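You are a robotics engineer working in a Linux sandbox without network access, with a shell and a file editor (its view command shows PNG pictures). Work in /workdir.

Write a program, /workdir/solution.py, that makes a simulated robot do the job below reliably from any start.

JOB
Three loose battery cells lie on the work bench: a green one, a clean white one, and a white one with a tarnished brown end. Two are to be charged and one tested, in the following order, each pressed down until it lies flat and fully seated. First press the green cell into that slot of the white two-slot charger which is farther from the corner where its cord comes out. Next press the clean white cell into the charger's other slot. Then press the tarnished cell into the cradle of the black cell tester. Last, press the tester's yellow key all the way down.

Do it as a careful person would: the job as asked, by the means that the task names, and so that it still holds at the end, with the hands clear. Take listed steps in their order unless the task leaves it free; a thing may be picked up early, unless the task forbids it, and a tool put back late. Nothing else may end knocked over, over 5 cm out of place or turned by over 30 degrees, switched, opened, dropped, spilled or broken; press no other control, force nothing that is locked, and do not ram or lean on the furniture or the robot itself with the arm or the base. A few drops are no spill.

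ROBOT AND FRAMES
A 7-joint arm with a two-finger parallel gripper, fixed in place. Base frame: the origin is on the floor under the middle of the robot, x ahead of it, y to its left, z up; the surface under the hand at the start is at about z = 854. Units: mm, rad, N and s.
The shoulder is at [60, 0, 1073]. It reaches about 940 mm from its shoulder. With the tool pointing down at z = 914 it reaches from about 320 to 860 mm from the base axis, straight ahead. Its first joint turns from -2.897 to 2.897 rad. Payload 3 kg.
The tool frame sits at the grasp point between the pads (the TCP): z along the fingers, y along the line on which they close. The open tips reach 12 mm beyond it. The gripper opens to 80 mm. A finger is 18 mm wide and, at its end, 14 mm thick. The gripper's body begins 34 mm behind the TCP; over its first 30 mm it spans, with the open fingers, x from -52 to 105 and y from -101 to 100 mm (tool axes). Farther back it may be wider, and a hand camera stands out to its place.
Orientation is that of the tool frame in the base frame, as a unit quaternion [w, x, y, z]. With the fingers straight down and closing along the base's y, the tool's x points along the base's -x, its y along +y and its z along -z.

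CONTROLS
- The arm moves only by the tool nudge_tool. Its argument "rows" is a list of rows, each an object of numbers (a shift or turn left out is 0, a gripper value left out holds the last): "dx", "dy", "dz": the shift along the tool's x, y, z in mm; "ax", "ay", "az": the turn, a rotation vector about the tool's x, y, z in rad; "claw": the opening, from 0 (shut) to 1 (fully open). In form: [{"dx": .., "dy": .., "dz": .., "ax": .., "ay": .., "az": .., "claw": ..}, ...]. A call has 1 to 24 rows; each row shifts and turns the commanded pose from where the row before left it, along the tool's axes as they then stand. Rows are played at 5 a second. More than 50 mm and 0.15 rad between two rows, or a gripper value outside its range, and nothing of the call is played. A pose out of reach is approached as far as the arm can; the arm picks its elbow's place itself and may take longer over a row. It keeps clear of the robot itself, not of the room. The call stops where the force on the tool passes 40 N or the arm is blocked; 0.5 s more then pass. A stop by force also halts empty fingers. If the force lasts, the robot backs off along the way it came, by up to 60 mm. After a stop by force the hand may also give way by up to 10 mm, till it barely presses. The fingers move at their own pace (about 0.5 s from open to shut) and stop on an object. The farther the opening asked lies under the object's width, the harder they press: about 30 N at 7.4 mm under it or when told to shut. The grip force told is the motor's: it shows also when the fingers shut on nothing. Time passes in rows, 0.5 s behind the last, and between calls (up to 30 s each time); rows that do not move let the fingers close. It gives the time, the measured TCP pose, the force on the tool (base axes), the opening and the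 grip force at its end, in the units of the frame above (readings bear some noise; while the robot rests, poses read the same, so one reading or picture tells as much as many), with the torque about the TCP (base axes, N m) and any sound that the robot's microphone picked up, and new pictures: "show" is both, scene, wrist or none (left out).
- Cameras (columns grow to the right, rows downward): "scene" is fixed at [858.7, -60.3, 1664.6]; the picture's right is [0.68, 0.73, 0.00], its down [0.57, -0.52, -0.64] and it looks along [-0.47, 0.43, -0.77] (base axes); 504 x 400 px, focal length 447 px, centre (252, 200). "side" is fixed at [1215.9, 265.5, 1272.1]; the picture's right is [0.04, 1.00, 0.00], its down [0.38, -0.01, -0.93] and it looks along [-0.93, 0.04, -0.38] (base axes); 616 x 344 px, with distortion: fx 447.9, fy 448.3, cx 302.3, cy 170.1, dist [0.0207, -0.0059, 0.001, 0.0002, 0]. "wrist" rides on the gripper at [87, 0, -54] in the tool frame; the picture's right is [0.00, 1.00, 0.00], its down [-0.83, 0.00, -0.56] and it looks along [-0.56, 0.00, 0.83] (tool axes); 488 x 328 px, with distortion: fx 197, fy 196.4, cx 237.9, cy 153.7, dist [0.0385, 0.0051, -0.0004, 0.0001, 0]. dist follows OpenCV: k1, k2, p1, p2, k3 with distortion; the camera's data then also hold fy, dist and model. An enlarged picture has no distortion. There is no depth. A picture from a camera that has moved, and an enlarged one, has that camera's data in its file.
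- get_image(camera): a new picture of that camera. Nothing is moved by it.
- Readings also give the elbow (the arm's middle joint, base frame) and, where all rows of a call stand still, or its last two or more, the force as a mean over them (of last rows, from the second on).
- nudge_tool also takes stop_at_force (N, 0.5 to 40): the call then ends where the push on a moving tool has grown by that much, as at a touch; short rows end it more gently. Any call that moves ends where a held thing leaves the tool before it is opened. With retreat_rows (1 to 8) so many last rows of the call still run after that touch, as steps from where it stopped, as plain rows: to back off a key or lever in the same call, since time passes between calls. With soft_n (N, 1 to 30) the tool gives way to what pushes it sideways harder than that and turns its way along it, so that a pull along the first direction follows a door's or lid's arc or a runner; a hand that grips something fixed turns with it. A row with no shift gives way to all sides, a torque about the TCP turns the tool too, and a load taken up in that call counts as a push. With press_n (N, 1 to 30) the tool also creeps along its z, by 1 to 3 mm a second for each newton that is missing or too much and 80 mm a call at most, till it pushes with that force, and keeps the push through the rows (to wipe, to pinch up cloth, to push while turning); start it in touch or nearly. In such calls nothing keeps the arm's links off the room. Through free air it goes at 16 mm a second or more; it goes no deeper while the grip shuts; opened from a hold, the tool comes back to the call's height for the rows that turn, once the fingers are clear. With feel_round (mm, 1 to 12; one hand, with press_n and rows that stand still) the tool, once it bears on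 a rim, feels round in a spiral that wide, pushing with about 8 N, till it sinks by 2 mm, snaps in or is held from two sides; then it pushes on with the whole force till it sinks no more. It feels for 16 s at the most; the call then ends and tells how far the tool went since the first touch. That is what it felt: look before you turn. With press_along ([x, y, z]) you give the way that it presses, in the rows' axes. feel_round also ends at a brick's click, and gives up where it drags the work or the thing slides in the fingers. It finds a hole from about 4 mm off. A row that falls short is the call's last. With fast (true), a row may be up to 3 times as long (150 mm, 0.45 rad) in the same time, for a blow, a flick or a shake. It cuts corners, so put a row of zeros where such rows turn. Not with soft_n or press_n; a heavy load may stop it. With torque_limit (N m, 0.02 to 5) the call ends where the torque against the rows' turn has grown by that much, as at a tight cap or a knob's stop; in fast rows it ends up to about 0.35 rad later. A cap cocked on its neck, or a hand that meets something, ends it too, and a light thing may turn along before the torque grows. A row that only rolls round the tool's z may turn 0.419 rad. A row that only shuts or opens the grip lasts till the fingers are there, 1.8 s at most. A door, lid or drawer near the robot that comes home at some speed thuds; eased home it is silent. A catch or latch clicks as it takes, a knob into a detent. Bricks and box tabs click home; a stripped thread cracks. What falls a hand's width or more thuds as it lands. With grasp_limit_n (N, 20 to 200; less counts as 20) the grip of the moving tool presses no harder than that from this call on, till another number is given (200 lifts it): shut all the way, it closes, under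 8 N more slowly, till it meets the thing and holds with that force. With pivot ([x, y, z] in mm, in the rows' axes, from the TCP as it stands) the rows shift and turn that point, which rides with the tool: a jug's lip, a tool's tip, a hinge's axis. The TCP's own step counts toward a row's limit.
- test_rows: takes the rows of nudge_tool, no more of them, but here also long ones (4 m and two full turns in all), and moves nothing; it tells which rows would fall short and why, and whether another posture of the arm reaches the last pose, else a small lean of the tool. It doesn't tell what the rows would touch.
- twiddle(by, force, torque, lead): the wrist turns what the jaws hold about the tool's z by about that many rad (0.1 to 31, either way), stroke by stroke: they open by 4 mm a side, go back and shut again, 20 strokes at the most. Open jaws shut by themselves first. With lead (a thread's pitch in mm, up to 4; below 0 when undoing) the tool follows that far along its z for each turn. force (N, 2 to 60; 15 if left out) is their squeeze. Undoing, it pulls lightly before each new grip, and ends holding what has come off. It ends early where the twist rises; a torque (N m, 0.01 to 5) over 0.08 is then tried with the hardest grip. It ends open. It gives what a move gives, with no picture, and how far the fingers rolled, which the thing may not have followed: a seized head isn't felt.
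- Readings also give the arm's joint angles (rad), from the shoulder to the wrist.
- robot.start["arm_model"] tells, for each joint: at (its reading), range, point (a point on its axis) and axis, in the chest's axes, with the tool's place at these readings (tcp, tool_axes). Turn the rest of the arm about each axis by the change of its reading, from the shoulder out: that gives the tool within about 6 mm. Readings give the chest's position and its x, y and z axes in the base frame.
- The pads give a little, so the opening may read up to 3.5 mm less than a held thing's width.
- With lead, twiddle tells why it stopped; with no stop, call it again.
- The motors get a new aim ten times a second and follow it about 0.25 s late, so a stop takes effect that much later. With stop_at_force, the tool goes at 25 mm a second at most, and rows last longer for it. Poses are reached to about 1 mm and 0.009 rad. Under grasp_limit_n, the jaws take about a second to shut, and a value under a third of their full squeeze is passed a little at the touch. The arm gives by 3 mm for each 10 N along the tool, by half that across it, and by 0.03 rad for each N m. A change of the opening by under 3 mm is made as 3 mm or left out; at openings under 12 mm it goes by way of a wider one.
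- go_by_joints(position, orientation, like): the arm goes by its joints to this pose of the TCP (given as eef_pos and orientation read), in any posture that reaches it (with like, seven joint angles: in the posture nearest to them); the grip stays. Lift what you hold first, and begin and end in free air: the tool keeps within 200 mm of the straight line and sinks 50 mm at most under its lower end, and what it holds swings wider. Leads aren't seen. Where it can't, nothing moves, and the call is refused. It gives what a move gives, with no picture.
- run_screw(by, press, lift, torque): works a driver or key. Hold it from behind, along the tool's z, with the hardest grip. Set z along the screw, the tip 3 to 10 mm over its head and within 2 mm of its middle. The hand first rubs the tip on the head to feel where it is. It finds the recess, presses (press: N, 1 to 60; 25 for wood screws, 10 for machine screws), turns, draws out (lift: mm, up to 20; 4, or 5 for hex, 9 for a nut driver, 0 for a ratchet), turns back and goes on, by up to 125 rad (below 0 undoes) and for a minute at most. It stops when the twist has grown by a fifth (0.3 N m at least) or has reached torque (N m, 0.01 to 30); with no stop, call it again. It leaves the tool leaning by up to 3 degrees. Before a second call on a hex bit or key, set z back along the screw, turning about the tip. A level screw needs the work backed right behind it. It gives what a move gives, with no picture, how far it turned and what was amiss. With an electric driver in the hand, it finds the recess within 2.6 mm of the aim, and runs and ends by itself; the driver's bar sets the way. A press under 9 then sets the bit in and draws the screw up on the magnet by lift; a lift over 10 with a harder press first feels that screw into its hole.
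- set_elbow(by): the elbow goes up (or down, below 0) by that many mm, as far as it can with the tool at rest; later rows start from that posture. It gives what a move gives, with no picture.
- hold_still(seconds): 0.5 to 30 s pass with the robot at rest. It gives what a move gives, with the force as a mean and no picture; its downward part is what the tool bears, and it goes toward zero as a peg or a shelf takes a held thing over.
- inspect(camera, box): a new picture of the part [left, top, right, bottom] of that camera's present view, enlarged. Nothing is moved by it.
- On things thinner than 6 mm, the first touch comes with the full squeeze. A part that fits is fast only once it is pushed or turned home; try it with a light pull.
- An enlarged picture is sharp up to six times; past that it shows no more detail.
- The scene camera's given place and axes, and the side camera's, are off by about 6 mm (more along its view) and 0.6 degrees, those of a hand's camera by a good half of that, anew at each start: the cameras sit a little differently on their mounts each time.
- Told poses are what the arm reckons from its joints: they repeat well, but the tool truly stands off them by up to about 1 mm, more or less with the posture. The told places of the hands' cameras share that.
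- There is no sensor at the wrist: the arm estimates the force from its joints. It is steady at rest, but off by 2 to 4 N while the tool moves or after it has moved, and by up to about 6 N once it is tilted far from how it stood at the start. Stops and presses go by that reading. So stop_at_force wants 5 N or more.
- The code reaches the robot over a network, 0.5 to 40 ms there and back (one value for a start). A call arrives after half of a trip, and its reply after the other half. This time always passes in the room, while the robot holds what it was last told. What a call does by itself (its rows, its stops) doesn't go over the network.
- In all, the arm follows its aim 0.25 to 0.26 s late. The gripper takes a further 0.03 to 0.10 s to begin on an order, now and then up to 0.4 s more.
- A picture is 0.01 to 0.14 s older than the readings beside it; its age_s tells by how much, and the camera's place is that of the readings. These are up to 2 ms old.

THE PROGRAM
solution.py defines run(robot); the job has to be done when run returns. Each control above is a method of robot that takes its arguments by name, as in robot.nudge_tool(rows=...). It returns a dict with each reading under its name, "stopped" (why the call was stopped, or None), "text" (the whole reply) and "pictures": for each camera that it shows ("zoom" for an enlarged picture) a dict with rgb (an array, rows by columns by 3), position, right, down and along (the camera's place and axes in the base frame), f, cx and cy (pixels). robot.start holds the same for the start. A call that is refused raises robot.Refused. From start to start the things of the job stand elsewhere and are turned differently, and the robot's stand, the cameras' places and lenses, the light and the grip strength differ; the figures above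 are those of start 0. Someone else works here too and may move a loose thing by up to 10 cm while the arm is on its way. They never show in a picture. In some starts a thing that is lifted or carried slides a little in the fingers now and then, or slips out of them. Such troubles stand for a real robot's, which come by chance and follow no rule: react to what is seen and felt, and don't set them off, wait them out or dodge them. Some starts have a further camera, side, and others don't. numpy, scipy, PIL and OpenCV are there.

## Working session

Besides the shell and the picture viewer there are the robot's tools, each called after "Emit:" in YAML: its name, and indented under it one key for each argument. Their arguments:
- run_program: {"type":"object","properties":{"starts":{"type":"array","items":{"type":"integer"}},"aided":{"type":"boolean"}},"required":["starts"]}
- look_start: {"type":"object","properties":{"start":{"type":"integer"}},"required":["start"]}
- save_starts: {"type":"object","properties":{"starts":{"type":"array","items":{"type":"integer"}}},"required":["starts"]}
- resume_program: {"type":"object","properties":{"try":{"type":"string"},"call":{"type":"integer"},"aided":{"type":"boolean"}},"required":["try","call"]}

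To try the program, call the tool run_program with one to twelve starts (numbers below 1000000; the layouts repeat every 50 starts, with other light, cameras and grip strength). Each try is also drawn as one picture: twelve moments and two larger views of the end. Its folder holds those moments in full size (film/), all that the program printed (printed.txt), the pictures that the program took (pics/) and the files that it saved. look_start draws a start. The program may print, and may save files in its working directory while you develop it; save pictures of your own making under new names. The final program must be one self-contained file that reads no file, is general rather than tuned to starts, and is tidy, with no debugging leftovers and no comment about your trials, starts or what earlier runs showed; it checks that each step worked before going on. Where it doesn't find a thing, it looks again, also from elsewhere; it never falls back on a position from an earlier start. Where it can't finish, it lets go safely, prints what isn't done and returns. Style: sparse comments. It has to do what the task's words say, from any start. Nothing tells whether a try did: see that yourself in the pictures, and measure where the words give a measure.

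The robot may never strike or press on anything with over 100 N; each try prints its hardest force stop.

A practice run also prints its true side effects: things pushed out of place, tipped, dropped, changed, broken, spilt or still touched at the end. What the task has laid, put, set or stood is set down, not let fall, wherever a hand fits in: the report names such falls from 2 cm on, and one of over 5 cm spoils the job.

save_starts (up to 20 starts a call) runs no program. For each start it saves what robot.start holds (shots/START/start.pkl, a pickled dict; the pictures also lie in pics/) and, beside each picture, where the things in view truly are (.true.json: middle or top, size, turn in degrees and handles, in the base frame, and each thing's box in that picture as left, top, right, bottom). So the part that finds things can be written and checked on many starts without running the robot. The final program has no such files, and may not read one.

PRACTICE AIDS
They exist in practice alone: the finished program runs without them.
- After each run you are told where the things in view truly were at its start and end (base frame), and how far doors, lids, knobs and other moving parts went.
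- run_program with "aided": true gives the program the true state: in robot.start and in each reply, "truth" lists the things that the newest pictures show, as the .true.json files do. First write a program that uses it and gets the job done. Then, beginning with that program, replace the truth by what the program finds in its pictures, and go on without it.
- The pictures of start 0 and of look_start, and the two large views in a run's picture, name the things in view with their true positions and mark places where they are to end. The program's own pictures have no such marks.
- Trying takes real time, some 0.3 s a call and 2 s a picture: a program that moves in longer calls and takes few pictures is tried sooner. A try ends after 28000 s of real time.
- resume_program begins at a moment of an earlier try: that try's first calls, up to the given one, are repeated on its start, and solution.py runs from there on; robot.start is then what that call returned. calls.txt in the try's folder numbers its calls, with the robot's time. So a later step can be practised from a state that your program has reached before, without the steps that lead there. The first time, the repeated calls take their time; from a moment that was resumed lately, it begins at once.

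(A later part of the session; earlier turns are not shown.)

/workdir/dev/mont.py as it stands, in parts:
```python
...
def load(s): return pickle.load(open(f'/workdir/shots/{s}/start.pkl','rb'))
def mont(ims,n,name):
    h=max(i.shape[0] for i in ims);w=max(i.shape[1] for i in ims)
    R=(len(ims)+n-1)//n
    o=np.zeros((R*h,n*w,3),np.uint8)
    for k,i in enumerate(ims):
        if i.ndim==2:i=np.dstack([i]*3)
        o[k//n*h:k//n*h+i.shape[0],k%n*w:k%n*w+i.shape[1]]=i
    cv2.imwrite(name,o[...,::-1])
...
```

Emit:
run_program:
  starts: [1,2,3,4,5,6]
  aided: true

```text
start 1: the program ran to its end; ended at 214 s after 186 calls; force stops 0; side effects: none; picture: runs/006_start1/film.png
truly, at the start (base frame, mm): rechargeable cell middle [583.0, 295.0, 849.0], turned 102.0 degrees; front charger bay top [633.0, 40.0, 868.0], turned -88.0 degrees; rechargeable cell middle [433.0, -148.0, 849.0], turned -92.0 degrees; back charger bay top [683.0, 41.0, 868.0], turned -88.0 degrees; tarnished cell middle [416.0, -280.0, 849.0], turned 107.0 degrees; tester cradle top [614.0, -171.0, 864.0], turned -88.0 degrees; cell tester test key middle [675.0, -202.0, 871.0], slid to -0.0 (shut 0.0, open 5.0); cell tester middle [654.0, -170.0, 862.0], turned -88.0 degrees; stick lighter trigger middle [620.0, -366.0, 871.0], slid to -0.0 (shut 0.0, open 5.0); stick lighter middle [620.0, -391.0, 853.0], turned -88.0 degrees; cell charger middle [668.0, 31.0, 864.0], turned -88.0 degrees; candle snuffer middle [700.0, -392.0, 858.0], turned -88.0 degrees
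truly, at the end (base frame, mm): rechargeable cell middle [630.0, 40.0, 875.0], turned -88.0 degrees; front charger bay top [628.0, 40.0, 868.0], turned -88.0 degrees; rechargeable cell middle [680.0, 41.0, 875.0], turned -88.0 degrees; back charger bay top [678.0, 41.0, 868.0], turned -88.0 degrees; tarnished cell middle [615.0, -171.0, 871.0], turned -88.0 degrees; tester cradle top [613.0, -172.0, 864.0], turned -88.0 degrees; cell tester test key middle [674.0, -203.0, 871.0], slid to -0.0 (shut 0.0, open 5.0); cell tester middle [653.0, -170.0, 862.0], turned -88.0 degrees; stick lighter middle [620.0, -391.0, 853.0], turned -88.0 degrees; stick lighter trigger middle [620.0, -366.0, 871.0], slid to -0.0 (shut 0.0, open 5.0); candle snuffer middle [700.0, -392.0, 858.0], turned -88.0 degrees; cell tray middle [853.0, -134.0, 850.0], turned -88.0 degrees; cell charger middle [663.0, 31.0, 864.0], turned -88.0 degrees; wind-up lamp crank middle [813.0, -455.0, 898.0], turned to -0.0 degrees (shut 0.0, open 360.0); lantern door middle [979.0, -133.0, 933.0], turned to 0.0 degrees (shut 0.0, open 120.0); wind-up lamp middle [922.0, -452.0, 985.0], turned -88.0 degrees
truly, parts that move: cell tester test key slides from 0 (shut) to 5 (open) mm: -0 at the start, -0 to 5 on the way, -0 at the end; stick lighter trigger slides from 0 (shut) to 5 (open) mm: -0 at the start, -0 to -0 on the way, -0 at the end; lantern door turns from 0 (shut) to 120 (open) degrees: 0 at the start, 0 to 0 on the way, 0 at the end; lantern door turns from 0 (shut) to 120 (open) degrees: 0 at the start, 0 to 0 on the way, 0 at the end; left work bench drawer slides from 0 (shut) to 320 (open) mm: 0 at the start, 0 to 0 on the way, 0 at the end; wind-up lamp crank turns from 0 (shut) to 360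 (open) degrees: -0 at the start, -0 to -0 on the way, -0 at the end; middle work bench drawer slides from 0 (shut) to 320 (open) mm: 0 at the start, 0 to 0 on the way, 0 at the end; lantern door turns from 0 (shut) to 120 (open) degrees: 0 at the start, 0 to 0 on the way, 0 at the end
75.0], -88.0, 1)]
go [ 614.1 -171.7  888.4] 192.0 [ 0.  -0.1  5.3] [-5.5, -0.2, 12.5] 0.0 [([630.0, 40.0, 875.0], -88.0, 2), ([680.0, 41.0, 875.0], -88.0, 1), ([614.0, -171.0, 875.0], -88.0, 0)]
go [ 614.1 -171.7  882.4] 193.5 [ 0.5 -0.2 10.1] [-5.9, -0.5, 19.2] 0.0 [([630.0, 40.0, 875.0], -88.0, 2), ([680.0, 41.0, 875.0], -88.0, 1), ([614.0, -171.0, 873.0], -88.0, 1)]
go [ 614.1 -171.7  878.1] 195.0 [ 2.  -0.4 12. ] [-1.8, -0.8, 22.6] 0.0 [([630.0, 40.0, 875.0], -88.0, 2), ([680.0, 41.0, 875.0], -88.0, 1), ([616.0, -172.0, 871.0], -88.0, 0)]
go [ 614.1 -171.7  875.1] 196.4 [ 2.  -0.4 14.9] [-4.0, -0.4, 28.6] 0.0 [([630.0, 40.0, 875.0], -88.0, 2), ([680.0, 41.0, 875.0], -88.0, 1), ([616.0, -172.0, 871.0], -88.0, 0)]
go [ 614.1 -171.7  934. ] 197.9 [ 0.   0.3 -0.4] [-0.6, -0.2, -0.3] 0.0 [([630.0, 40.0, 875.0], -88.0, 2), ([680.0, 41.0, 875.0], -88.0, 1), ([615.0, -171.0, 871.0], -88.0, 0)]
go [ 642.6 -170.   948.2] 201.4 [-0.1  0.1  0. ] [-0.3, -1.3, -0.8] 79.7 [([630.0, 40.0, 875.0], -88.0, 2), ([680.0, 41.0, 875.0], -88.0, 1), ([615.0, -171.0, 871.0], -88.0, 0)]
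go [ 675. -202.  927.] 203.9 [ 0.  -0.3 -0.4] [-0.3, -0.4, -0.1] 0.0 [([630.0, 40.0, 875.0], -88.0, 2), ([680.0, 41.0, 875.0], -88.0, 1), ([615.0, -171.0, 871.0], -88.0, 0)]
go [ 675. -202.  897.] 205.2 [0.4 0.  0.3] [-1.0, -0.1, 0.4] 0.0 [([630.0, 40.0, 875.0], -88.0, 2), ([680.0, 41.0, 875.0], -88.0, 1), ([615.0, -171.0, 871.0], -88.0, 0)]
go [ 675.4 -202.   891.3] 206.8 [-0.2 -0.2  0.1] [-0.7, -0.1, -0.1] 0.0 [([630.0, 40.0, 875.0], -88.0, 2), ([680.0, 41.0, 875.0], -88.0, 1), ([615.0, -171.0, 871.0], -88.0, 0)]
go [ 675.4 -202.   885.3] 208.3 [0.  0.1 0.6] [-1.6, -0.7, 2.6] 0.0 [([630.0, 40.0, 875.0], -88.0, 2), ([680.0, 41.0, 875.0], -88.0, 1), ([615.0, -171.0, 871.0], -88.0, 0)]
!! ['heard: click']
go [ 675.4 -202.   879.5] 209.8 [-0.2  0.1  4.7] [-4.2, 0.3, 10.8] 0.0 [([630.0, 40.0, 875.0], -88.0, 2), ([680.0, 41.0, 875.0], -88.0, 1), ([615.0, -171.0, 871.0], -88.0, 0)]
go [ 675.4 -202.   877.1] 211.1 [ 0.7 -0.1  7.2] [-4.2, 0.8, 13.6] 0.0 [([630.0, 40.0, 875.0], -88.0, 2), ([680.0, 41.0, 875.0], -88.0, 1), ([616.0, -171.0, 871.0], -88.0, 0)]
go [ 675.4 -202.   875.7] 212.4 [ 0.7 -0.1  8.5] [-4.1, 2.0, 16.9] 0.0 [([630.0, 40.0, 875.0], -88.0, 2), ([680.0, 41.0, 875.0], -88.0, 1), ([616.0, -172.0, 871.0], -88.0, 0)]
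go [ 675.4 -202.   975.7] 214.1 [ 0.  -0.5  0. ] [-0.3, -1.4, -1.4] 0.0 [([630.0, 40.0, 875.0], -88.0, 2), ([680.0, 41.0, 875.0], -88.0, 1), ([615.0, -171.0, 871.0], -88.0, 0)]

start 2: the program ran to its end; ended at 218 s after 186 calls; force stops 0; side effects: none; picture: runs/006_start2/film.png
truly, at the start (base frame, mm): rechargeable cell middle [133.0, 551.0, 859.0], turned -160.0 degrees; front charger bay top [405.0, 495.0, 878.0], turned -44.0 degrees; rechargeable cell middle [349.0, 212.0, 859.0], turned -49.0 degrees; back charger bay top [439.0, 531.0, 878.0], turned -44.0 degrees; tarnished cell middle [491.0, 277.0, 859.0], turned 139.0 degrees; tester cradle top [539.0, 332.0, 874.0], turned -44.0 degrees; cell tester test key middle [605.0, 353.0, 881.0], slid to -0.0 (shut 0.0, open 5.0); stick lighter trigger middle [680.0, 197.0, 881.0], slid to -0.0 (shut 0.0, open 5.0); stick lighter middle [698.0, 180.0, 863.0], turned -44.0 degrees; cell tester middle [567.0, 361.0, 872.0], turned -44.0 degrees
truly, at the end (base frame, mm): rechargeable cell middle [408.0, 494.0, 885.0], turned -43.0 degrees; front charger bay top [406.0, 493.0, 878.0], turned -43.0 degrees; rechargeable cell middle [441.0, 530.0, 885.0], turned -43.0 degrees; back charger bay top [441.0, 529.0, 878.0], turned -43.0 degrees; tarnished cell middle [540.0, 333.0, 881.0], turned -44.0 degrees; tester cradle top [539.0, 331.0, 874.0], turned -44.0 degrees; cell tester test key middle [604.0, 352.0, 881.0], slid to -0.0 (shut 0.0, open 5.0); cell tester middle [567.0, 360.0, 872.0], turned -44.0 degrees; stick lighter middle [698.0, 180.0, 863.0], turned -44.0 degrees; stick lighter trigger middle [680.0, 197.0, 881.0], slid to -0.0 (shut 0.0, open 5.0);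 candle snuffer middle [756.0, 236.0, 868.0], turned -44.0 degrees; cell tray middle [683.0, 526.0, 860.0], turned -44.0 degrees; cell charger middle [438.0, 512.0, 874.0], turned -43.0 degrees; wind-up lamp crank middle [881.0, 270.0, 907.0], turned to -0.0 degrees (shut 0.0, open 360.0); lantern door middle [773.0, 615.0, 943.0], turned to 0.0 degrees (shut 0.0, open 120.0); wind-up lamp middle [956.0, 349.0, 994.0], turned -44.0 degrees
truly, parts that move: cell tester test key slides from 0 (shut) to 5 (open) mm: -0 at the start, -0 to 5 on the way, -0 at the end; stick lighter trigger slides from 0 (shut) to 5 (open) mm: -0 at the start, -0 to -0 on the way, -0 at the end; lantern door turns from 0 (shut) to 120 (open) degrees: 0 at the start, 0 to 0 on the way, 0 at the end; left work bench drawer slides from 0 (shut) to 320 (open) mm: 0 at the start, 0 to 0 on the way, 0 at the end; lantern door turns from 0 (shut) to 120 (open) degrees: 0 at the start, 0 to 0 on the way, 0 at the end; lantern door turns from 0 (shut) to 120 (open) degrees: 0 at the start, 0 to 0 on the way, 0 at the end; wind-up lamp crank turns from 0 (shut) to 360 (open) degrees: -0 at the start, -0 to -0 on the way, -0 at the end; middle work bench drawer slides from 0 (shut) to 320 (open) mm: 0 at the start, 0 to 0 on the way, 0 at the end
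, 0), ([441.0, 530.0, 885.0], -43.0, 1), ([541.0, 333.0, 881.0], -44.0, 0)]
go [539.3 332.4 884.5] 198.4 [ 1.1  0.5 14.6] [-6.3, -4.7, 28.8] 0.0 [([408.0, 494.0, 885.0], -43.0, 0), ([441.0, 530.0, 885.0], -43.0, 1), ([541.0, 333.0, 881.0], -44.0, 0)]
go [539.3 332.4 944. ] 199.9 [ 0.3 -0.2  0.1] [-1.4, 0.1, -1.0] 0.0 [([408.0, 494.0, 885.0], -43.0, 0), ([441.0, 530.0, 885.0], -43.0, 1), ([541.0, 333.0, 881.0], -44.0, 0)]
go [558.9 352.5 958.2] 203.4 [-0.2 -0.9  0.4] [-0.1, -0.6, -2.1] 79.7 [([408.0, 494.0, 885.0], -43.0, 0), ([441.0, 530.0, 885.0], -43.0, 1), ([541.0, 333.0, 881.0], -44.0, 0)]
go [605. 353. 937.] 205.9 [0.3 0.6 0.4] [-0.9, -0.6, 0.1] 0.0 [([408.0, 494.0, 885.0], -43.0, 0), ([441.0, 530.0, 885.0], -43.0, 1), ([541.0, 333.0, 881.0], -44.0, 0)]
go [605. 353. 907.] 207.2 [ 0.5 -0.5 -0.4] [1.0, -0.3, 0.3] 0.0 [([408.0, 494.0, 885.0], -43.0, 0), ([441.0, 530.0, 885.0], -43.0, 1), ([541.0, 333.0, 881.0], -44.0, 0)]
go [605. 353. 907.] 208.1 [-1.   0.6 -0.1] [1.1, -0.6, -1.4] 0.0 [([408.0, 494.0, 885.0], -43.0, 0), ([441.0, 530.0, 885.0], -43.0, 1), ([541.0, 333.0, 881.0], -44.0, 0)]
go [605. 353. 907.] 208.8 [0.3 0.4 0.5] [1.4, -0.1, -0.8] 0.0 [([408.0, 494.0, 885.0], -43.0, 0), ([441.0, 530.0, 885.0], -43.0, 1), ([541.0, 333.0, 881.0], -44.0, 0)]
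go [605. 353. 907.] 209.5 [ 0.5 -0.9 -0.5] [1.1, 0.3, -0.3] 0.0 [([408.0, 494.0, 885.0], -43.0, 0), ([441.0, 530.0, 885.0], -43.0, 1), ([541.0, 333.0, 881.0], -44.0, 0)]
go [605.5 352.1 900.5] 211.0 [-0.2  0.5  0.4] [-0.1, -0.1, 0.1] 0.0 [([408.0, 494.0, 885.0], -43.0, 0), ([441.0, 530.0, 885.0], -43.0, 1), ([541.0, 333.0, 881.0], -44.0, 0)]
go [605.5 352.1 894.5] 212.5 [0.  0.4 1.3] [0.1, -0.1, 1.6] 0.0 [([408.0, 494.0, 885.0], -43.0, 0), ([441.0, 530.0, 885.0], -43.0, 1), ([541.0, 333.0, 881.0], -44.0, 0)]
go [605.5 352.1 888.5] 214.0 [-0.3  0.2  4.8] [-1.4, -1.7, 7.6] 0.0 [([408.0, 494.0, 885.0], -43.0, 0), ([441.0, 530.0, 885.0], -43.0, 1), ([540.0, 332.0, 881.0], -44.0, 0)]
!! ['heard: click']
go [605.5 352.1 884.7] 215.5 [0.3 0.6 8.5] [-1.5, -1.7, 14.5] 0.0 [([408.0, 494.0, 885.0], -43.0, 0), ([441.0, 530.0, 885.0], -43.0, 1), ([541.0, 333.0, 881.0], -44.0, 0)]
go [605.5 352.1 883.7] 216.8 [0.4 0.7 9.4] [-2.2, -2.2, 16.2] 0.0 [([408.0, 494.0, 885.0], -43.0, 0), ([441.0, 530.0, 885.0], -43.0, 1), ([541.0, 333.0, 881.0], -44.0, 0)]
go [605.5 352.1 983.7] 218.5 [0.  0.3 0.3] [0.8, -0.8, 0.3] 0.0 [([408.0, 494.0, 885.0], -43.0, 0), ([441.0, 530.0, 885.0], -43.0, 1), ([540.0, 333.0, 881.0], -44.0, 0)]

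start 3: the program ran to its end; ended at 209 s after 175 calls; force stops 0; side effects: none; picture: runs/006_start3/film.png
truly, at the start (base frame, mm): rechargeable cell middle [313.0, 444.0, 856.0], turned -1.0 degrees; front charger bay top [470.0, 451.0, 875.0], turned -49.0 degrees; rechargeable cell middle [342.0, 144.0, 856.0], turned 157.0 degrees; back charger bay top [508.0, 484.0, 875.0], turned -49.0 degrees; tarnished cell middle [403.0, 64.0, 856.0], turned -174.0 degrees; tester cradle top [590.0, 277.0, 871.0], turned -49.0 degrees; cell tester test key middle [657.0, 291.0, 878.0], slid to -0.0 (shut 0.0, open 5.0); stick lighter trigger middle [718.0, 130.0, 878.0], slid to -0.0 (shut 0.0, open 5.0); stick lighter middle [735.0, 111.0, 860.0], turned -49.0 degrees; middle work bench drawer middle [648.0, -31.0, 738.0], slid to 0.0 (shut 0.0, open 320.0)
truly, at the end (base frame, mm): rechargeable cell middle [472.0, 453.0, 882.0], turned -49.0 degrees; front charger bay top [471.0, 452.0, 875.0], turned -49.0 degrees; rechargeable cell middle [510.0, 486.0, 882.0], turned -49.0 degrees; back charger bay top [508.0, 485.0, 875.0], turned -49.0 degrees; tarnished cell middle [589.0, 276.0, 878.0], turned -49.0 degrees; tester cradle top [588.0, 275.0, 871.0], turned -49.0 degrees; cell tester test key middle [655.0, 290.0, 878.0], slid to -0.0 (shut 0.0, open 5.0); cell tester middle [618.0, 302.0, 869.0], turned -49.0 degrees; stick lighter middle [735.0, 111.0, 860.0], turned -49.0 degrees; stick lighter trigger middle [718.0, 130.0, 878.0], slid to -0.0 (shut 0.0, open 5.0); candle snuffer middle [797.0, 161.0, 865.0], turned -49.0 degrees; cell tray middle [750.0, 457.0, 857.0], turned -49.0 degrees; cell charger middle [504.0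, 468.0, 871.0], turned -49.0 degrees; wind-up lamp crank middle [924.0, 184.0, 904.0], turned to -0.0 degrees (shut 0.0, open 360.0); lantern door middle [847.0, 538.0, 940.0], turned to 0.0 degrees (shut 0.0, open 120.0); wind-up lamp middle [1006.0, 256.0, 991.0], turned -49.0 degrees
truly, parts that move: cell tester test key slides from 0 (shut) to 5 (open) mm: -0 at the start, -0 to 5 on the way, -0 at the end; stick lighter trigger slides from 0 (shut) to 5 (open) mm: -0 at the start, -0 to -0 on the way, -0 at the end; middle work bench drawer slides from 0 (shut) to 320 (open) mm: 0 at the start, 0 to 0 on the way, 0 at the end; lantern door turns from 0 (shut) to 120 (open) degrees: 0 at the start, 0 to 0 on the way, 0 at the end; lantern door turns from 0 (shut) to 120 (open) degrees: 0 at the start, 0 to 0 on the way, 0 at the end; left work bench drawer slides from 0 (shut) to 320 (open) mm: 0 at the start, 0 to 0 on the way, 0 at the end; wind-up lamp crank turns from 0 (shut) to 360 (open) degrees: -0 at the start, -0 to -0 on the way, -0 at the end; lantern door turns from 0 (shut) to 120 (open) degrees: 0 at the start, 0 to 0 on the way, 0 at the end
.0, 882.0], -49.0, 2), ([590.0, 276.0, 878.0], -49.0, 1)]
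go [590.4 277.  881.7] 188.4 [ 0.5  0.1 15.1] [-6.8, -4.1, 28.6] 0.0 [([472.0, 453.0, 882.0], -49.0, 2), ([510.0, 486.0, 882.0], -49.0, 2), ([590.0, 276.0, 878.0], -49.0, 1)]
go [590.4 277.  941. ] 189.9 [-0.3 -0.4 -0.1] [-0.4, -0.9, -0.4] 0.0 [([472.0, 453.0, 882.0], -49.0, 2), ([510.0, 486.0, 882.0], -49.0, 2), ([590.0, 276.0, 878.0], -49.0, 0)]
go [611.6 295.7 955.2] 193.5 [ 0.6 -0.3 -0.4] [-1.0, 0.4, -0.9] 79.7 [([472.0, 453.0, 882.0], -49.0, 2), ([510.0, 486.0, 882.0], -49.0, 2), ([590.0, 276.0, 878.0], -49.0, 0)]
go [657. 291. 934.] 196.0 [-1.   0.5 -0.3] [0.3, 0.7, 0.1] 0.0 [([472.0, 453.0, 882.0], -49.0, 2), ([510.0, 486.0, 882.0], -49.0, 2), ([590.0, 276.0, 878.0], -49.0, 0)]
go [657. 291. 904.] 197.3 [ 0.  -0.4  0.5] [-0.8, -0.2, -1.6] 0.0 [([472.0, 453.0, 882.0], -49.0, 2), ([510.0, 486.0, 882.0], -49.0, 2), ([590.0, 276.0, 878.0], -49.0, 0)]
go [657. 291. 904.] 198.1 [ 0.7  0.2 -0.3] [-0.8, -0.1, -0.8] 0.0 [([472.0, 453.0, 882.0], -49.0, 2), ([510.0, 486.0, 882.0], -49.0, 2), ([590.0, 276.0, 878.0], -49.0, 0)]
go [657. 291. 904.] 198.8 [-0.6 -0.1 -0.1] [0.2, 0.7, -1.7] 0.0 [([472.0, 453.0, 882.0], -49.0, 2), ([510.0, 486.0, 882.0], -49.0, 2), ([590.0, 276.0, 878.0], -49.0, 0)]
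go [657. 291. 904.] 199.5 [-0.2  0.   0.2] [1.1, 0.0, -1.5] 0.0 [([472.0, 453.0, 882.0], -49.0, 2), ([510.0, 486.0, 882.0], -49.0, 2), ([590.0, 276.0, 878.0], -49.0, 0)]
go [656.8 291.  898.2] 201.1 [ 0.4 -0.3  0.4] [0.0, 0.3, 0.4] 0.0 [([472.0, 453.0, 882.0], -49.0, 2), ([510.0, 486.0, 882.0], -49.0, 2), ([590.0, 276.0, 878.0], -49.0, 0)]
go [656.8 291.  892.2] 202.6 [ 0.4 -0.2  0.9] [0.8, -0.4, 3.5] 0.0 [([472.0, 453.0, 882.0], -49.0, 2), ([510.0, 486.0, 882.0], -49.0, 2), ([590.0, 276.0, 878.0], -49.0, 0)]
go [656.8 291.  886.8] 204.1 [ 0.8 -0.2  4.1] [-1.4, -1.7, 8.8] 0.0 [([472.0, 453.0, 882.0], -49.0, 2), ([510.0, 486.0, 882.0], -49.0, 2), ([590.0, 276.0, 878.0], -49.0, 0)]
!! ['heard: click']
go [656.8 291.  883.5] 205.6 [ 0.8 -0.2  7.4] [-3.7, -2.6, 14.3] 0.0 [([472.0, 453.0, 882.0], -49.0, 2), ([510.0, 486.0, 882.0], -49.0, 2), ([590.0, 276.0, 878.0], -49.0, 0)]
go [656.8 291.  882.4] 207.0 [ 0.9 -0.1  8.5] [-4.2, -2.9, 16.3] 0.0 [([472.0, 453.0, 882.0], -49.0, 2), ([510.0, 486.0, 882.0], -49.0, 2), ([590.0, 276.0, 878.0], -49.0, 0)]
go [656.8 291.  982.4] 208.7 [ 0.5 -0.7  0.6] [-0.1, -1.0, -1.4] 0.0 [([472.0, 453.0, 882.0], -49.0, 2), ([510.0, 486.0, 882.0], -49.0, 2), ([589.0, 276.0, 878.0], -49.0, 0)]

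start 4: the program ran to its end; ended at 199 s after 171 calls; force stops 0; side effects: none; picture: runs/006_start4/film.png
truly, at the start (base frame, mm): rechargeable cell middle [626.0, 293.0, 849.0], turned 76.0 degrees; front charger bay top [663.0, 77.0, 868.0], turned -88.0 degrees; rechargeable cell middle [379.0, -24.0, 849.0], turned -12.0 degrees; back charger bay top [713.0, 79.0, 868.0], turned -88.0 degrees; tarnished cell middle [397.0, -224.0, 849.0], turned -178.0 degrees; tester cradle top [644.0, -133.0, 864.0], turned -88.0 degrees; cell tester test key middle [705.0, -165.0, 871.0], slid to -0.0 (shut 0.0, open 5.0); cell tester middle [684.0, -132.0, 862.0], turned -88.0 degrees; cell charger middle [698.0, 68.0, 864.0], turned -88.0 degrees; stick lighter trigger middle [649.0, -328.0, 871.0], slid to -0.0 (shut 0.0, open 5.0); stick lighter middle [650.0, -353.0, 853.0], turned -88.0 degrees; candle snuffer middle [730.0, -354.0, 858.0], turned -88.0 degrees
truly, at the end (base frame, mm): rechargeable cell middle [663.0, 79.0, 875.0], turned -88.0 degrees; front charger bay top [661.0, 78.0, 868.0], turned -89.0 degrees; rechargeable cell middle [713.0, 79.0, 875.0], turned -89.0 degrees; back charger bay top [711.0, 79.0, 868.0], turned -89.0 degrees; tarnished cell middle [648.0, -133.0, 871.0], turned -89.0 degrees; tester cradle top [646.0, -133.0, 864.0], turned -89.0 degrees; cell tester test key middle [707.0, -165.0, 871.0], slid to -0.0 (shut 0.0, open 5.0); cell tester middle [686.0, -132.0, 862.0], turned -89.0 degrees; stick lighter middle [650.0, -353.0, 853.0], turned -88.0 degrees; stick lighter trigger middle [649.0, -328.0, 871.0], slid to -0.0 (shut 0.0, open 5.0); candle snuffer middle [730.0, -354.0, 858.0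], turned -88.0 degrees; cell tray middle [883.0, -97.0, 850.0], turned -88.0 degrees; cell charger middle [697.0, 69.0, 864.0], turned -89.0 degrees; wind-up lamp crank middle [842.0, -418.0, 897.0], turned to -0.0 degrees (shut 0.0, open 360.0); lantern door middle [1009.0, -97.0, 933.0], turned to 0.0 degrees (shut 0.0, open 120.0); wind-up lamp middle [951.0, -415.0, 984.0], turned -88.0 degrees
truly, parts that move: cell tester test key slides from 0 (shut) to 5 (open) mm: -0 at the start, -0 to 5 on the way, -0 at the end; stick lighter trigger slides from 0 (shut) to 5 (open) mm: -0 at the start, -0 to -0 on the way, -0 at the end; lantern door turns from 0 (shut) to 120 (open) degrees: 0 at the start, 0 to 0 on the way, 0 at the end; left work bench drawer slides from 0 (shut) to 320 (open) mm: 0 at the start, 0 to 0 on the way, 0 at the end; lantern door turns from 0 (shut) to 120 (open) degrees: 0 at the start, 0 to 0 on the way, 0 at the end; wind-up lamp crank turns from 0 (shut) to 360 (open) degrees: -0 at the start, -0 to -0 on the way, -0 at the end; lantern door turns from 0 (shut) to 120 (open) degrees: 0 at the start, 0 to 0 on the way, 0 at the end; middle work bench drawer slides from 0 (shut) to 320 (open) mm: 0 at the start, 0 to 0 on the way, 0 at the end
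47.0, -133.0, 874.0], -89.0, 1)]
go [ 643.8 -132.9  887.9] 176.6 [ 0.8 -0.2  3.5] [1.0, -0.4, 6.5] 0.0 [([663.0, 79.0, 875.0], -88.0, 0), ([713.0, 79.0, 875.0], -89.0, 2), ([647.0, -133.0, 872.0], -89.0, 3)]
go [ 643.8 -132.9  881.9] 178.1 [0.5 0.1 8.6] [-2.4, 1.6, 14.7] 0.0 [([663.0, 79.0, 875.0], -88.0, 0), ([713.0, 79.0, 875.0], -89.0, 2), ([647.0, -133.0, 871.0], -89.0, 3)]
go [ 643.8 -132.9  875.9] 179.6 [ 0.6  0.1 14.5] [-6.1, 1.0, 26.5] 0.0 [([663.0, 79.0, 875.0], -88.0, 0), ([713.0, 79.0, 875.0], -89.0, 2), ([647.0, -133.0, 871.0], -89.0, 3)]
go [ 643.8 -132.9  874.5] 180.9 [ 0.6  0.1 15.9] [-7.7, 1.3, 30.7] 0.0 [([663.0, 79.0, 875.0], -88.0, 0), ([713.0, 79.0, 875.0], -89.0, 2), ([648.0, -133.0, 871.0], -89.0, 3)]
go [ 643.8 -132.9  934. ] 182.4 [ 0.4 -0.2  0.3] [0.7, 0.6, -1.0] 0.0 [([663.0, 79.0, 875.0], -88.0, 0), ([713.0, 79.0, 875.0], -89.0, 2), ([648.0, -133.0, 871.0], -89.0, 2)]
go [ 672.6 -132.   948.2] 185.9 [-0.5  0.  -0.8] [-0.8, -0.1, -1.5] 79.9 [([663.0, 79.0, 875.0], -88.0, 0), ([713.0, 79.0, 875.0], -89.0, 2), ([648.0, -133.0, 871.0], -89.0, 2)]
go [ 705. -165.  927.] 188.5 [0.  0.1 0.4] [0.6, -0.8, -0.7] 0.0 [([663.0, 79.0, 875.0], -88.0, 0), ([713.0, 79.0, 875.0], -89.0, 2), ([648.0, -133.0, 871.0], -89.0, 2)]
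go [ 705. -165.  897.] 189.8 [-0.4  0.3 -0.3] [0.5, 0.7, 0.8] 0.0 [([663.0, 79.0, 875.0], -88.0, 0), ([713.0, 79.0, 875.0], -89.0, 2), ([648.0, -133.0, 871.0], -89.0, 2)]
go [ 704.6 -164.7  890.7] 191.3 [ 0.1 -0.1  0.5] [0.7, 1.0, -1.4] 0.0 [([663.0, 79.0, 875.0], -88.0, 0), ([713.0, 79.0, 875.0], -89.0, 2), ([648.0, -133.0, 871.0], -89.0, 2)]
go [ 704.6 -164.7  884.7] 192.8 [0.1 0.1 1.3] [-0.7, -0.2, 0.4] 0.0 [([663.0, 79.0, 875.0], -88.0, 0), ([713.0, 79.0, 875.0], -89.0, 2), ([648.0, -133.0, 871.0], -89.0, 2)]
!! ['heard: click']
go [ 704.6 -164.7  878.7] 194.3 [ 1.  -0.3  6. ] [-2.3, -0.5, 8.9] 0.0 [([663.0, 79.0, 875.0], -88.0, 0), ([713.0, 79.0, 875.0], -89.0, 2), ([648.0, -133.0, 871.0], -89.0, 2)]
go [ 704.6 -164.7  875.5] 195.8 [ 1.1 -0.3  9.1] [-3.1, 0.8, 13.8] 0.0 [([663.0, 79.0, 875.0], -88.0, 0), ([713.0, 79.0, 875.0], -89.0, 2), ([649.0, -133.0, 871.0], -88.0, 2)]
go [ 704.6 -164.7  874.2] 197.1 [ 1.2 -0.4 10.4] [-2.4, -0.7, 15.1] 0.0 [([663.0, 79.0, 875.0], -88.0, 0), ([713.0, 79.0, 875.0], -89.0, 2), ([649.0, -133.0, 871.0], -88.0, 2)]
go [ 704.6 -164.7  974.2] 198.8 [-0.3 -0.2  0.1] [1.7, -1.8, -3.7] 0.0 [([663.0, 79.0, 875.0], -88.0, 0), ([713.0, 79.0, 875.0], -89.0, 2), ([648.0, -133.0, 871.0], -89.0, 2)]

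start 5: the program ran to its end; ended at 196 s after 173 calls; force stops 0; side effects: none; picture: runs/006_start5/film.png
truly, at the start (base frame, mm): rechargeable cell middle [171.0, 496.0, 859.0], turned -143.0 degrees; front charger bay top [435.0, 479.0, 878.0], turned -43.0 degrees; rechargeable cell middle [201.0, 361.0, 859.0], turned 53.0 degrees; back charger bay top [469.0, 516.0, 878.0], turned -43.0 degrees; tarnished cell middle [460.0, 185.0, 859.0], turned -50.0 degrees; tester cradle top [573.0, 319.0, 874.0], turned -43.0 degrees; cell tester test key middle [638.0, 340.0, 881.0], slid to -0.0 (shut 0.0, open 5.0)
truly, at the end (base frame, mm): rechargeable cell middle [434.0, 477.0, 885.0], turned -43.0 degrees; front charger bay top [433.0, 476.0, 878.0], turned -42.0 degrees; rechargeable cell middle [467.0, 513.0, 885.0], turned -43.0 degrees; back charger bay top [466.0, 513.0, 878.0], turned -42.0 degrees; tarnished cell middle [574.0, 321.0, 882.0], turned -43.0 degrees; tester cradle top [573.0, 320.0, 874.0], turned -43.0 degrees; cell tester test key middle [637.0, 342.0, 881.0], slid to -0.0 (shut 0.0, open 5.0); cell tester middle [600.0, 349.0, 872.0], turned -43.0 degrees; stick lighter middle [735.0, 170.0, 863.0], turned -43.0 degrees; stick lighter trigger middle [717.0, 187.0, 881.0], slid to -0.0 (shut 0.0, open 5.0); candle snuffer middle [792.0, 226.0, 868.0], turned -43.0 degrees; cell tray middle [713.0, 516.0, 860.0], turned -43.0 degrees; cell charger middle [464.0, 495.0, 874.0], turned -42.0 degrees; wind-up lamp crank middle [916.0, 263.0, 908.0], turned to -0.0 degrees (shut 0.0, open 360.0); lantern door middle [801.0, 606.0, 943.0], turned to 0.0 degrees (shut 0.0, open 120.0); wind-up lamp middle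 [990.0, 343.0, 995.0], turned -43.0 degrees
truly, parts that move: cell tester test key slides from 0 (shut) to 5 (open) mm: -0 at the start, -0 to 5 on the way, -0 at the end; lantern door turns from 0 (shut) to 120 (open) degrees: 0 at the start, 0 to 0 on the way, 0 at the end; left work bench drawer slides from 0 (shut) to 320 (open) mm: 0 at the start, 0 to 0 on the way, 0 at the end; lantern door turns from 0 (shut) to 120 (open) degrees: 0 at the start, 0 to 0 on the way, 0 at the end; stick lighter trigger slides from 0 (shut) to 5 (open) mm: -0 at the start, -0 to -0 on the way, -0 at the end; lantern door turns from 0 (shut) to 120 (open) degrees: 0 at the start, 0 to 0 on the way, 0 at the end; wind-up lamp crank turns from 0 (shut) to 360 (open) degrees: -0 at the start, -0 to -0 on the way, -0 at the end
3), ([467.0, 513.0, 885.0], -43.0, 0), ([575.0, 321.0, 882.0], -43.0, 10)]
go [572.5 319.6 886.6] 176.0 [ 1.7  0.5 14.5] [-5.4, -4.9, 27.7] 0.0 [([434.0, 477.0, 885.0], -43.0, 3), ([467.0, 513.0, 885.0], -43.0, 0), ([575.0, 321.0, 882.0], -43.0, 9)]
go [572.5 319.6 885.6] 177.3 [ 1.7  0.5 15.5] [-5.9, -5.5, 29.9] 0.0 [([434.0, 477.0, 885.0], -43.0, 3), ([467.0, 513.0, 885.0], -43.0, 0), ([575.0, 321.0, 882.0], -43.0, 9)]
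go [572.5 319.6 944. ] 178.8 [-0.1 -0.1 -0.3] [-1.9, -0.2, 0.4] 0.0 [([434.0, 477.0, 885.0], -43.0, 3), ([467.0, 513.0, 885.0], -43.0, 0), ([574.0, 321.0, 882.0], -43.0, 9)]
go [592.5 339.9 958.2] 182.3 [ 0.4 -0.2  0.8] [-1.9, 0.0, 0.5] 80.1 [([434.0, 477.0, 885.0], -43.0, 3), ([467.0, 513.0, 885.0], -43.0, 0), ([574.0, 321.0, 882.0], -43.0, 9)]
go [638. 340. 937.] 184.9 [ 0.   0.2 -0.4] [-1.8, 0.6, 1.0] 0.0 [([434.0, 477.0, 885.0], -43.0, 3), ([467.0, 513.0, 885.0], -43.0, 0), ([574.0, 321.0, 882.0], -43.0, 9)]
go [638. 340. 907.] 186.2 [-0.5 -0.4  0.2] [-2.1, -0.2, 1.0] 0.0 [([434.0, 477.0, 885.0], -43.0, 3), ([467.0, 513.0, 885.0], -43.0, 0), ([574.0, 321.0, 882.0], -43.0, 9)]
go [638. 340. 907.] 186.9 [0.4 1.  0.1] [-3.4, 0.0, 0.5] 0.0 [([434.0, 477.0, 885.0], -43.0, 3), ([467.0, 513.0, 885.0], -43.0, 0), ([574.0, 321.0, 882.0], -43.0, 9)]
go [638. 340. 907.] 187.6 [-0.1 -0.6  0.4] [-1.2, -1.3, 0.2] 0.0 [([434.0, 477.0, 885.0], -43.0, 3), ([467.0, 513.0, 885.0], -43.0, 0), ([574.0, 321.0, 882.0], -43.0, 9)]
go [638. 340. 907.] 188.3 [-0.5 -0.2 -1.1] [-1.1, -0.7, 0.6] 0.0 [([434.0, 477.0, 885.0], -43.0, 3), ([467.0, 513.0, 885.0], -43.0, 0), ([574.0, 321.0, 882.0], -43.0, 9)]
go [637.5 339.8 899.9] 189.8 [0.1 0.3 0.5] [-0.8, -0.4, 0.9] 0.0 [([434.0, 477.0, 885.0], -43.0, 3), ([467.0, 513.0, 885.0], -43.0, 0), ([574.0, 321.0, 882.0], -43.0, 9)]
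go [637.5 339.8 893.9] 191.3 [0.2 0.4 1.7] [-3.0, -0.8, 3.3] 0.0 [([434.0, 477.0, 885.0], -43.0, 3), ([467.0, 513.0, 885.0], -43.0, 0), ([574.0, 321.0, 882.0], -43.0, 9)]
!! ['heard: click']
go [637.5 339.8 888.4] 192.8 [0.7 0.7 6.7] [-5.3, -1.5, 13.1] 0.0 [([434.0, 477.0, 885.0], -43.0, 3), ([467.0, 513.0, 885.0], -43.0, 0), ([575.0, 321.0, 882.0], -43.0, 9)]
go [637.5 339.8 886.9] 194.2 [0.6 0.7 8.2] [-5.1, -2.0, 16.5] 0.0 [([434.0, 477.0, 885.0], -43.0, 3), ([467.0, 513.0, 885.0], -43.0, 0), ([575.0, 321.0, 882.0], -43.0, 9)]
go [637.5 339.8 986.9] 195.9 [0.5 0.3 0.2] [-2.2, -0.5, 0.4] 0.0 [([434.0, 477.0, 885.0], -43.0, 3), ([467.0, 513.0, 885.0], -43.0, 0), ([574.0, 321.0, 882.0], -43.0, 9)]

start 6: the program ran to its end; ended at 206 s after 182 calls; force stops 0; side effects: none; picture: runs/006_start6/film.png
truly, at the start (base frame, mm): rechargeable cell middle [34.0, 365.0, 852.0], turned 95.0 degrees; front charger bay top [33.0, 649.0, 871.0], turned -4.0 degrees; rechargeable cell middle [76.0, 328.0, 852.0], turned -125.0 degrees; back charger bay top [37.0, 699.0, 871.0], turned -4.0 degrees; tarnished cell middle [303.0, 391.0, 852.0], turned -46.0 degrees; tester cradle top [241.0, 610.0, 867.0], turned -4.0 degrees; cell tester test key middle [278.0, 668.0, 874.0], slid to -0.0 (shut 0.0, open 5.0); cell charger middle [46.0, 684.0, 867.0], turned -4.0 degrees; left work bench drawer middle [-6.0, 468.0, 734.0], slid to 0.0 (shut 0.0, open 320.0); cell charger cord middle [-120.0, 809.0, 860.0]
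truly, at the end (base frame, mm): rechargeable cell middle [34.0, 646.0, 878.0], turned -4.0 degrees; front charger bay top [33.0, 645.0, 871.0], turned -4.0 degrees; rechargeable cell middle [37.0, 696.0, 878.0], turned -4.0 degrees; back charger bay top [37.0, 695.0, 871.0], turned -4.0 degrees; tarnished cell middle [241.0, 607.0, 874.0], turned -4.0 degrees; tester cradle top [241.0, 606.0, 867.0], turned -4.0 degrees; cell tester test key middle [277.0, 663.0, 874.0], slid to -0.0 (shut 0.0, open 5.0); cell tester middle [243.0, 646.0, 865.0], turned -4.0 degrees; stick lighter middle [461.0, 595.0, 856.0], turned -4.0 degrees; stick lighter trigger middle [436.0, 597.0, 874.0], slid to -0.0 (shut 0.0, open 5.0); candle snuffer middle [469.0, 675.0, 861.0], turned -4.0 degrees; cell tray middle [228.0, 852.0, 853.0], turned -4.0 degrees; cell charger middle [46.0, 679.0, 867.0], turned -4.0 degrees; wind-up lamp crank middle [543.0, 781.0, 901.0], turned to -0.0 degrees (shut 0.0, open 360.0); lantern door middle [240.0, 977.0, 936.0], turned to 0.0 degrees (shut 0.0, open 120.0); wind-up lamp middle [551.0, 890.0, 988.0], turned -4.0 degrees
truly, parts that move: cell tester test key slides from 0 (shut) to 5 (open) mm: -0 at the start, -0 to 5 on the way, -0 at the end; left work bench drawer slides from 0 (shut) to 320 (open) mm: 0 at the start, 0 to 0 on the way, 0 at the end; lantern door turns from 0 (shut) to 120 (open) degrees: 0 at the start, 0 to 0 on the way, 0 at the end; lantern door turns from 0 (shut) to 120 (open) degrees: 0 at the start, 0 to 0 on the way, 0 at the end; stick lighter trigger slides from 0 (shut) to 5 (open) mm: -0 at the start, -0 to -0 on the way, -0 at the end; wind-up lamp crank turns from 0 (shut) to 360 (open) degrees: -0 at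 the start, -0 to -0 on the way, -0 at the end; tool box lid turns from 0 (shut) to 105 (open) degrees: -0 at the start, -0 to -0 on the way, -0 at the end; middle work bench drawer slides from 0 (shut) to 320 (open) mm: 0 at the start, 0 to 0 on the way, 0 at the end
-3.6, 15.5] 0.0 [([34.0, 646.0, 878.0], -4.0, 0), ([37.0, 696.0, 878.0], -4.0, 0), ([241.0, 607.0, 874.0], -4.0, 2)]
go [241.3 610.4 879.4] 185.7 [ 0.1  0.7 13.7] [-1.8, -8.1, 27.8] 0.0 [([34.0, 646.0, 878.0], -4.0, 0), ([37.0, 696.0, 878.0], -4.0, 0), ([241.0, 607.0, 874.0], -4.0, 2)]
go [241.3 610.4 878.4] 187.1 [ 0.1  0.8 14.7] [-1.8, -9.0, 30.1] 0.0 [([34.0, 646.0, 878.0], -4.0, 0), ([37.0, 696.0, 878.0], -4.0, 0), ([241.0, 607.0, 874.0], -4.0, 2)]
go [241.3 610.4 937. ] 188.6 [-0.9 -0.5  0.4] [-0.3, -0.1, -0.6] 0.0 [([34.0, 646.0, 878.0], -4.0, 0), ([37.0, 696.0, 878.0], -4.0, 0), ([241.0, 607.0, 874.0], -4.0, 1)]
go [243.  638.5 951.2] 192.1 [ 0.8  0.2 -0.3] [-1.2, -0.3, -0.7] 80.0 [([34.0, 646.0, 878.0], -4.0, 0), ([37.0, 696.0, 878.0], -4.0, 0), ([241.0, 607.0, 874.0], -4.0, 1)]
go [278. 668. 930.] 194.6 [-0.3  0.1 -0.8] [-0.2, -1.1, -0.7] 0.0 [([34.0, 646.0, 878.0], -4.0, 0), ([37.0, 696.0, 878.0], -4.0, 0), ([241.0, 607.0, 874.0], -4.0, 1)]
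go [278. 668. 900.] 195.9 [-0.2 -0.4  0.8] [-0.5, -0.9, -0.2] 0.0 [([34.0, 646.0, 878.0], -4.0, 0), ([37.0, 696.0, 878.0], -4.0, 0), ([241.0, 607.0, 874.0], -4.0, 1)]
go [278. 668. 900.] 196.7 [ 0.9  0.1 -0.2] [-0.5, -1.0, -0.6] 0.0 [([34.0, 646.0, 878.0], -4.0, 0), ([37.0, 696.0, 878.0], -4.0, 0), ([241.0, 607.0, 874.0], -4.0, 1)]
go [278. 668. 900.] 197.4 [-0.2  0.6 -0.1] [-0.2, -0.7, -0.6] 0.0 [([34.0, 646.0, 878.0], -4.0, 0), ([37.0, 696.0, 878.0], -4.0, 0), ([241.0, 607.0, 874.0], -4.0, 1)]
go [278. 668. 900.] 198.1 [-0.4 -0.1 -0.6] [-1.0, -1.0, -0.5] 0.0 [([34.0, 646.0, 878.0], -4.0, 0), ([37.0, 696.0, 878.0], -4.0, 0), ([241.0, 607.0, 874.0], -4.0, 1)]
go [277.6 667.9 893.4] 199.6 [-0.2 -0.6  0.4] [-0.5, -0.6, -0.9] 0.0 [([34.0, 646.0, 878.0], -4.0, 0), ([37.0, 696.0, 878.0], -4.0, 0), ([241.0, 607.0, 874.0], -4.0, 1)]
go [277.6 667.9 887.4] 201.2 [ 0.  -0.6  1.5] [0.4, -0.5, 1.8] 0.0 [([34.0, 646.0, 878.0], -4.0, 0), ([37.0, 696.0, 878.0], -4.0, 0), ([241.0, 607.0, 874.0], -4.0, 1)]
!! ['heard: click']
go [277.6 667.9 881.4] 202.7 [-0.1 -0.4  6. ] [-0.5, -3.4, 9.8] 0.0 [([34.0, 646.0, 878.0], -4.0, 0), ([37.0, 696.0, 878.0], -4.0, 0), ([241.0, 607.0, 874.0], -4.0, 1)]
go [277.6 667.9 878.5] 204.0 [-0.1 -0.3  8.8] [-1.0, -5.3, 15.0] 0.0 [([34.0, 646.0, 878.0], -4.0, 0), ([37.0, 696.0, 878.0], -4.0, 0), ([241.0, 608.0, 874.0], -4.0, 1)]
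go [277.6 667.9 978.5] 205.7 [ 0.2 -0.1  0.3] [-1.1, -0.8, -0.5] 0.0 [([34.0, 646.0, 878.0], -4.0, 0), ([37.0, 696.0, 878.0], -4.0, 0), ([241.0, 607.0, 874.0], -4.0, 1)]
```

```bash
cd /workdir; cp solution.py dev/collect.py; grep -E "^(!!|MOVED|LOST)" runs/0{06,07,08,09,10,11}*/printed.txt | cut -c1-330
```

```text
runs/006_start1/printed.txt:!! ['mean force: [0.64, -0.78, 0.81]']
runs/006_start1/printed.txt:!! ['mean force: [-0.68, 0.08, 2.13]']
runs/006_start1/printed.txt:!! ['mean force: [-0.12, 0.39, 2.3]']
runs/006_start1/printed.txt:!! ['heard: click']
runs/006_start2/printed.txt:!! ['mean force: [-0.55, -1.36, 3.63]']
runs/006_start2/printed.txt:!! ['mean force: [0.1, 0.94, 1.99]']
runs/006_start2/printed.txt:!! ['mean force: [0.68, -0.83, 2.54]']
runs/006_start2/printed.txt:!! ['heard: click']
runs/006_start3/printed.txt:!! ['mean force: [1.23, 1.0, 0.71]']
runs/006_start3/printed.txt:!! ['mean force: [-0.11, 0.46, -2.2]']
runs/006_start3/printed.txt:!! ['mean force: [0.4, -0.14, 2.53]']
runs/006_start3/printed.txt:!! ['mean force: [0.61, -1.46, -0.79]']
runs/006_start3/printed.txt:!! ['mean force: [-0.38, 1.36, 3.09]']
runs/006_start3/printed.txt:!! ['mean force: [0.53, -0.17, -1.15]']
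runs/006_start3/printed.txt:!! ['heard: click']
runs/006_start4/printed.txt:!! ['mean force: [1.38, -1.45, -1.1]']
runs/006_start4/printed.txt:!! ['mean force: [0.58, -0.47, 1.64]']
runs/006_start4/printed.txt:!! ['mean force: [1.29, -0.51, -2.3]']
runs/006_start4/printed.txt:!! ['heard: click']
runs/006_start5/printed.txt:!! ['mean force: [-0.85, -0.01, 1.28]']
runs/006_start5/printed.txt:!! ['mean force: [-2.03, -0.49, 3.0]']
runs/006_start5/printed.txt:!! ['mean force: [-1.89, -0.04, 2.17]']
runs/006_start5/printed.txt:!! ['heard: click']
runs/006_start6/printed.txt:!! ['mean force: [-1.12, -1.74, 2.55]']
runs/006_start6/printed.txt:!! ['mean force: [-0.28, -0.84, 1.93]']
runs/006_start6/printed.txt:!! ['mean force: [-0.25, -0.06, 1.99]']
runs/006_start6/printed.txt:!! ['heard: click']grep: runs/007*/printed.txt: No such file or directory
grep: runs/008*/printed.txt: No such file or directory
grep: runs/009*/printed.txt: No such file or directory
grep: runs/010*/printed.txt: No such file or directory
grep: runs/011*/printed.txt: No such file or directory
```

```bash
cd /workdir; sed -E 's/\), \(.*//' runs/006_start1/printed.txt | sed -n 20,48p; python3 - <<'E'
import pickle,sys
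sys.path.insert(0,'dev')
from mont import *
I=[]
for s in range(1,7):
    D=pickle.load(open(f'runs/006_start{s}/d.pkl','rb'))
    g=lambda t:[d['pic']['rgb'] for d in D if d['tag']==t]
    I+=[cv2.resize(x,(325,218),interpolation=cv2.INTER_AREA) for x in (g('cal')[s-1],g('top1')[0],g('top2')[0],g(f'slot{s%3}')[0],g(f'hover{s%3}')[0],g(f'done{s%3}')[0])]
mont(I,6,'dev/a.png')
E
```

```text
go [633.  40. 895.] 58.4 [0.4 0.  1.1] [0.5, -0.7, 0.7] 12.5 [([633.0, 40.0, 886.0], -88.0, 0
go [633.  40. 889.] 59.9 [0.7 0.2 6. ] [-2.3, -1.0, 10.0] 12.5 [([634.0, 40.0, 885.0], -88.0, 0
go [633.   40.  884.2] 61.4 [ 1.4 -0.2  5.7] [-1.3, -0.6, 10.2] 12.5 [([635.0, 40.0, 880.0], -88.0, 0
go [633.   40.  879.5] 62.9 [1.5 0.  7.9] [-1.2, -2.2, 14.2] 12.5 [([635.0, 40.0, 877.0], -88.0, 0
go [633.   40.  876.4] 64.4 [ 1.5  0.  10.9] [-5.1, -0.7, 20.8] 12.5 [([635.0, 40.0, 877.0], -88.0, 0
go [633.   40.  886.3] 66.2 [0.6 0.  0.7] [2.0, -0.5, -0.5] 12.5 [([634.0, 40.0, 877.0], -88.0, 0
go [633.   40.  886.3] 67.1 [0.  0.1 0.1] [0.5, -1.0, 0.3] 22.6 [([634.0, 40.0, 877.0], -88.0, 0
!! ['mean force: [0.64, -0.78, 0.81]']
go [633.  40. 910.] 68.4 [-0.2  0.1  0.6] [-0.3, -1.2, -1.1] 22.6 [([634.0, 40.0, 877.0], -88.0, 0
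go [632.8  40.1 910.6] 69.1 [0. 0. 0.] [-0.5, -1.6, -0.9] 0.0 [([634.0, 40.0, 877.0], -88.0, 0
go [633.  40. 904.] 69.8 [ 0.   0.2 -0.6] [-1.4, 0.0, 1.2] 0.0 [([634.0, 40.0, 877.0], -88.0, 0
go [633.  40. 904.] 70.5 [ 0.2 -0.8  0.6] [-0.7, 0.3, 0.2] 0.0 [([634.0, 40.0, 877.0], -88.0, 0
go [633.  40. 904.] 71.2 [ 0.1  0.2 -0.4] [-0.5, -0.3, -0.4] 0.0 [([634.0, 40.0, 877.0], -88.0, 0
go [633.1  40.2 897.6] 72.8 [0.2 0.3 0. ] [-1.6, -0.8, 0.2] 0.0 [([634.0, 40.0, 877.0], -88.0, 0
go [633.1  40.2 891.6] 74.3 [0.4 0.3 4.8] [-4.2, -1.0, 7.5] 0.0 [([634.0, 40.0, 877.0], -88.0, 1
go [633.1  40.2 885.6] 75.8 [1.  0.2 8.7] [-4.2, -1.3, 16.9] 0.0 [([634.0, 40.0, 875.0], -88.0, 4
go [633.1  40.2 880.4] 77.3 [ 1.1  0.2 13.8] [-8.4, -1.8, 27.6] 0.0 [([634.0, 40.0, 875.0], -88.0, 4
go [633.1  40.2 879.4] 78.6 [ 1.1  0.2 14.8] [-9.2, -1.8, 29.7] 0.0 [([634.0, 40.0, 875.0], -88.0, 4
go [633.1  40.2 938. ] 80.2 [-0.2  0.2  0.1] [0.1, -0.9, 0.1] 0.0 [([635.0, 40.0, 875.0], -88.0, 2
go [661.6  41.  952.2] 83.7 [ 0.6 -0.2  0.8] [-0.7, -1.0, -1.0] 79.9 [([635.0, 40.0, 875.0], -88.0, 2
go [662.2  40.8 953. ] 85.4 [-0.2  0.  -0.1] [-0.2, -1.1, -1.6] 79.9 [([635.0, 40.0, 875.0], -88.0, 2
go [435.2 -84.8 958.4] 88.9 [-0.3 -0.3  1.1] [-1.9, 0.1, -1.0] 79.9 [([635.0, 40.0, 875.0], -88.0, 2
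go [ 433. -148.  909.] 92.7 [ 0.2 -0.4  0.8] [-0.3, -0.6, -0.6] 25.4 [([635.0, 40.0, 875.0], -88.0, 2
go [ 433. -148.  884.] 94.0 [ 0.1  0.9 -0.5] [0.2, -1.1, 0.1] 25.4 [([635.0, 40.0, 875.0], -88.0, 2
go [ 433. -148.  884.] 94.7 [ 0.3 -0.2 -0.5] [0.4, -0.9, 0.0] 25.4 [([635.0, 40.0, 875.0], -88.0, 2
go [ 433. -148.  884.] 95.4 [0.5 0.1 0.6] [-0.2, -1.0, -0.1] 25.4 [([635.0, 40.0, 875.0], -88.0, 2
go [ 433. -148.  884.] 96.1 [-0.2 -0.3 -0.6] [-0.5, -0.1, 0.3] 25.4 [([635.0, 40.0, 875.0], -88.0, 2
go [ 433. -148.  857.] 98.9 [-0.2  0.2  0.6] [0.8, -0.7, -1.2] 25.4 [([635.0, 40.0, 875.0], -88.0, 2
go [ 432.8 -147.8  857.6] 99.6 [-0.1  0.  -0.1] [0.1, -0.4, -1.0] 13.0 [([635.0, 40.0, 875.0], -88.0, 2
```

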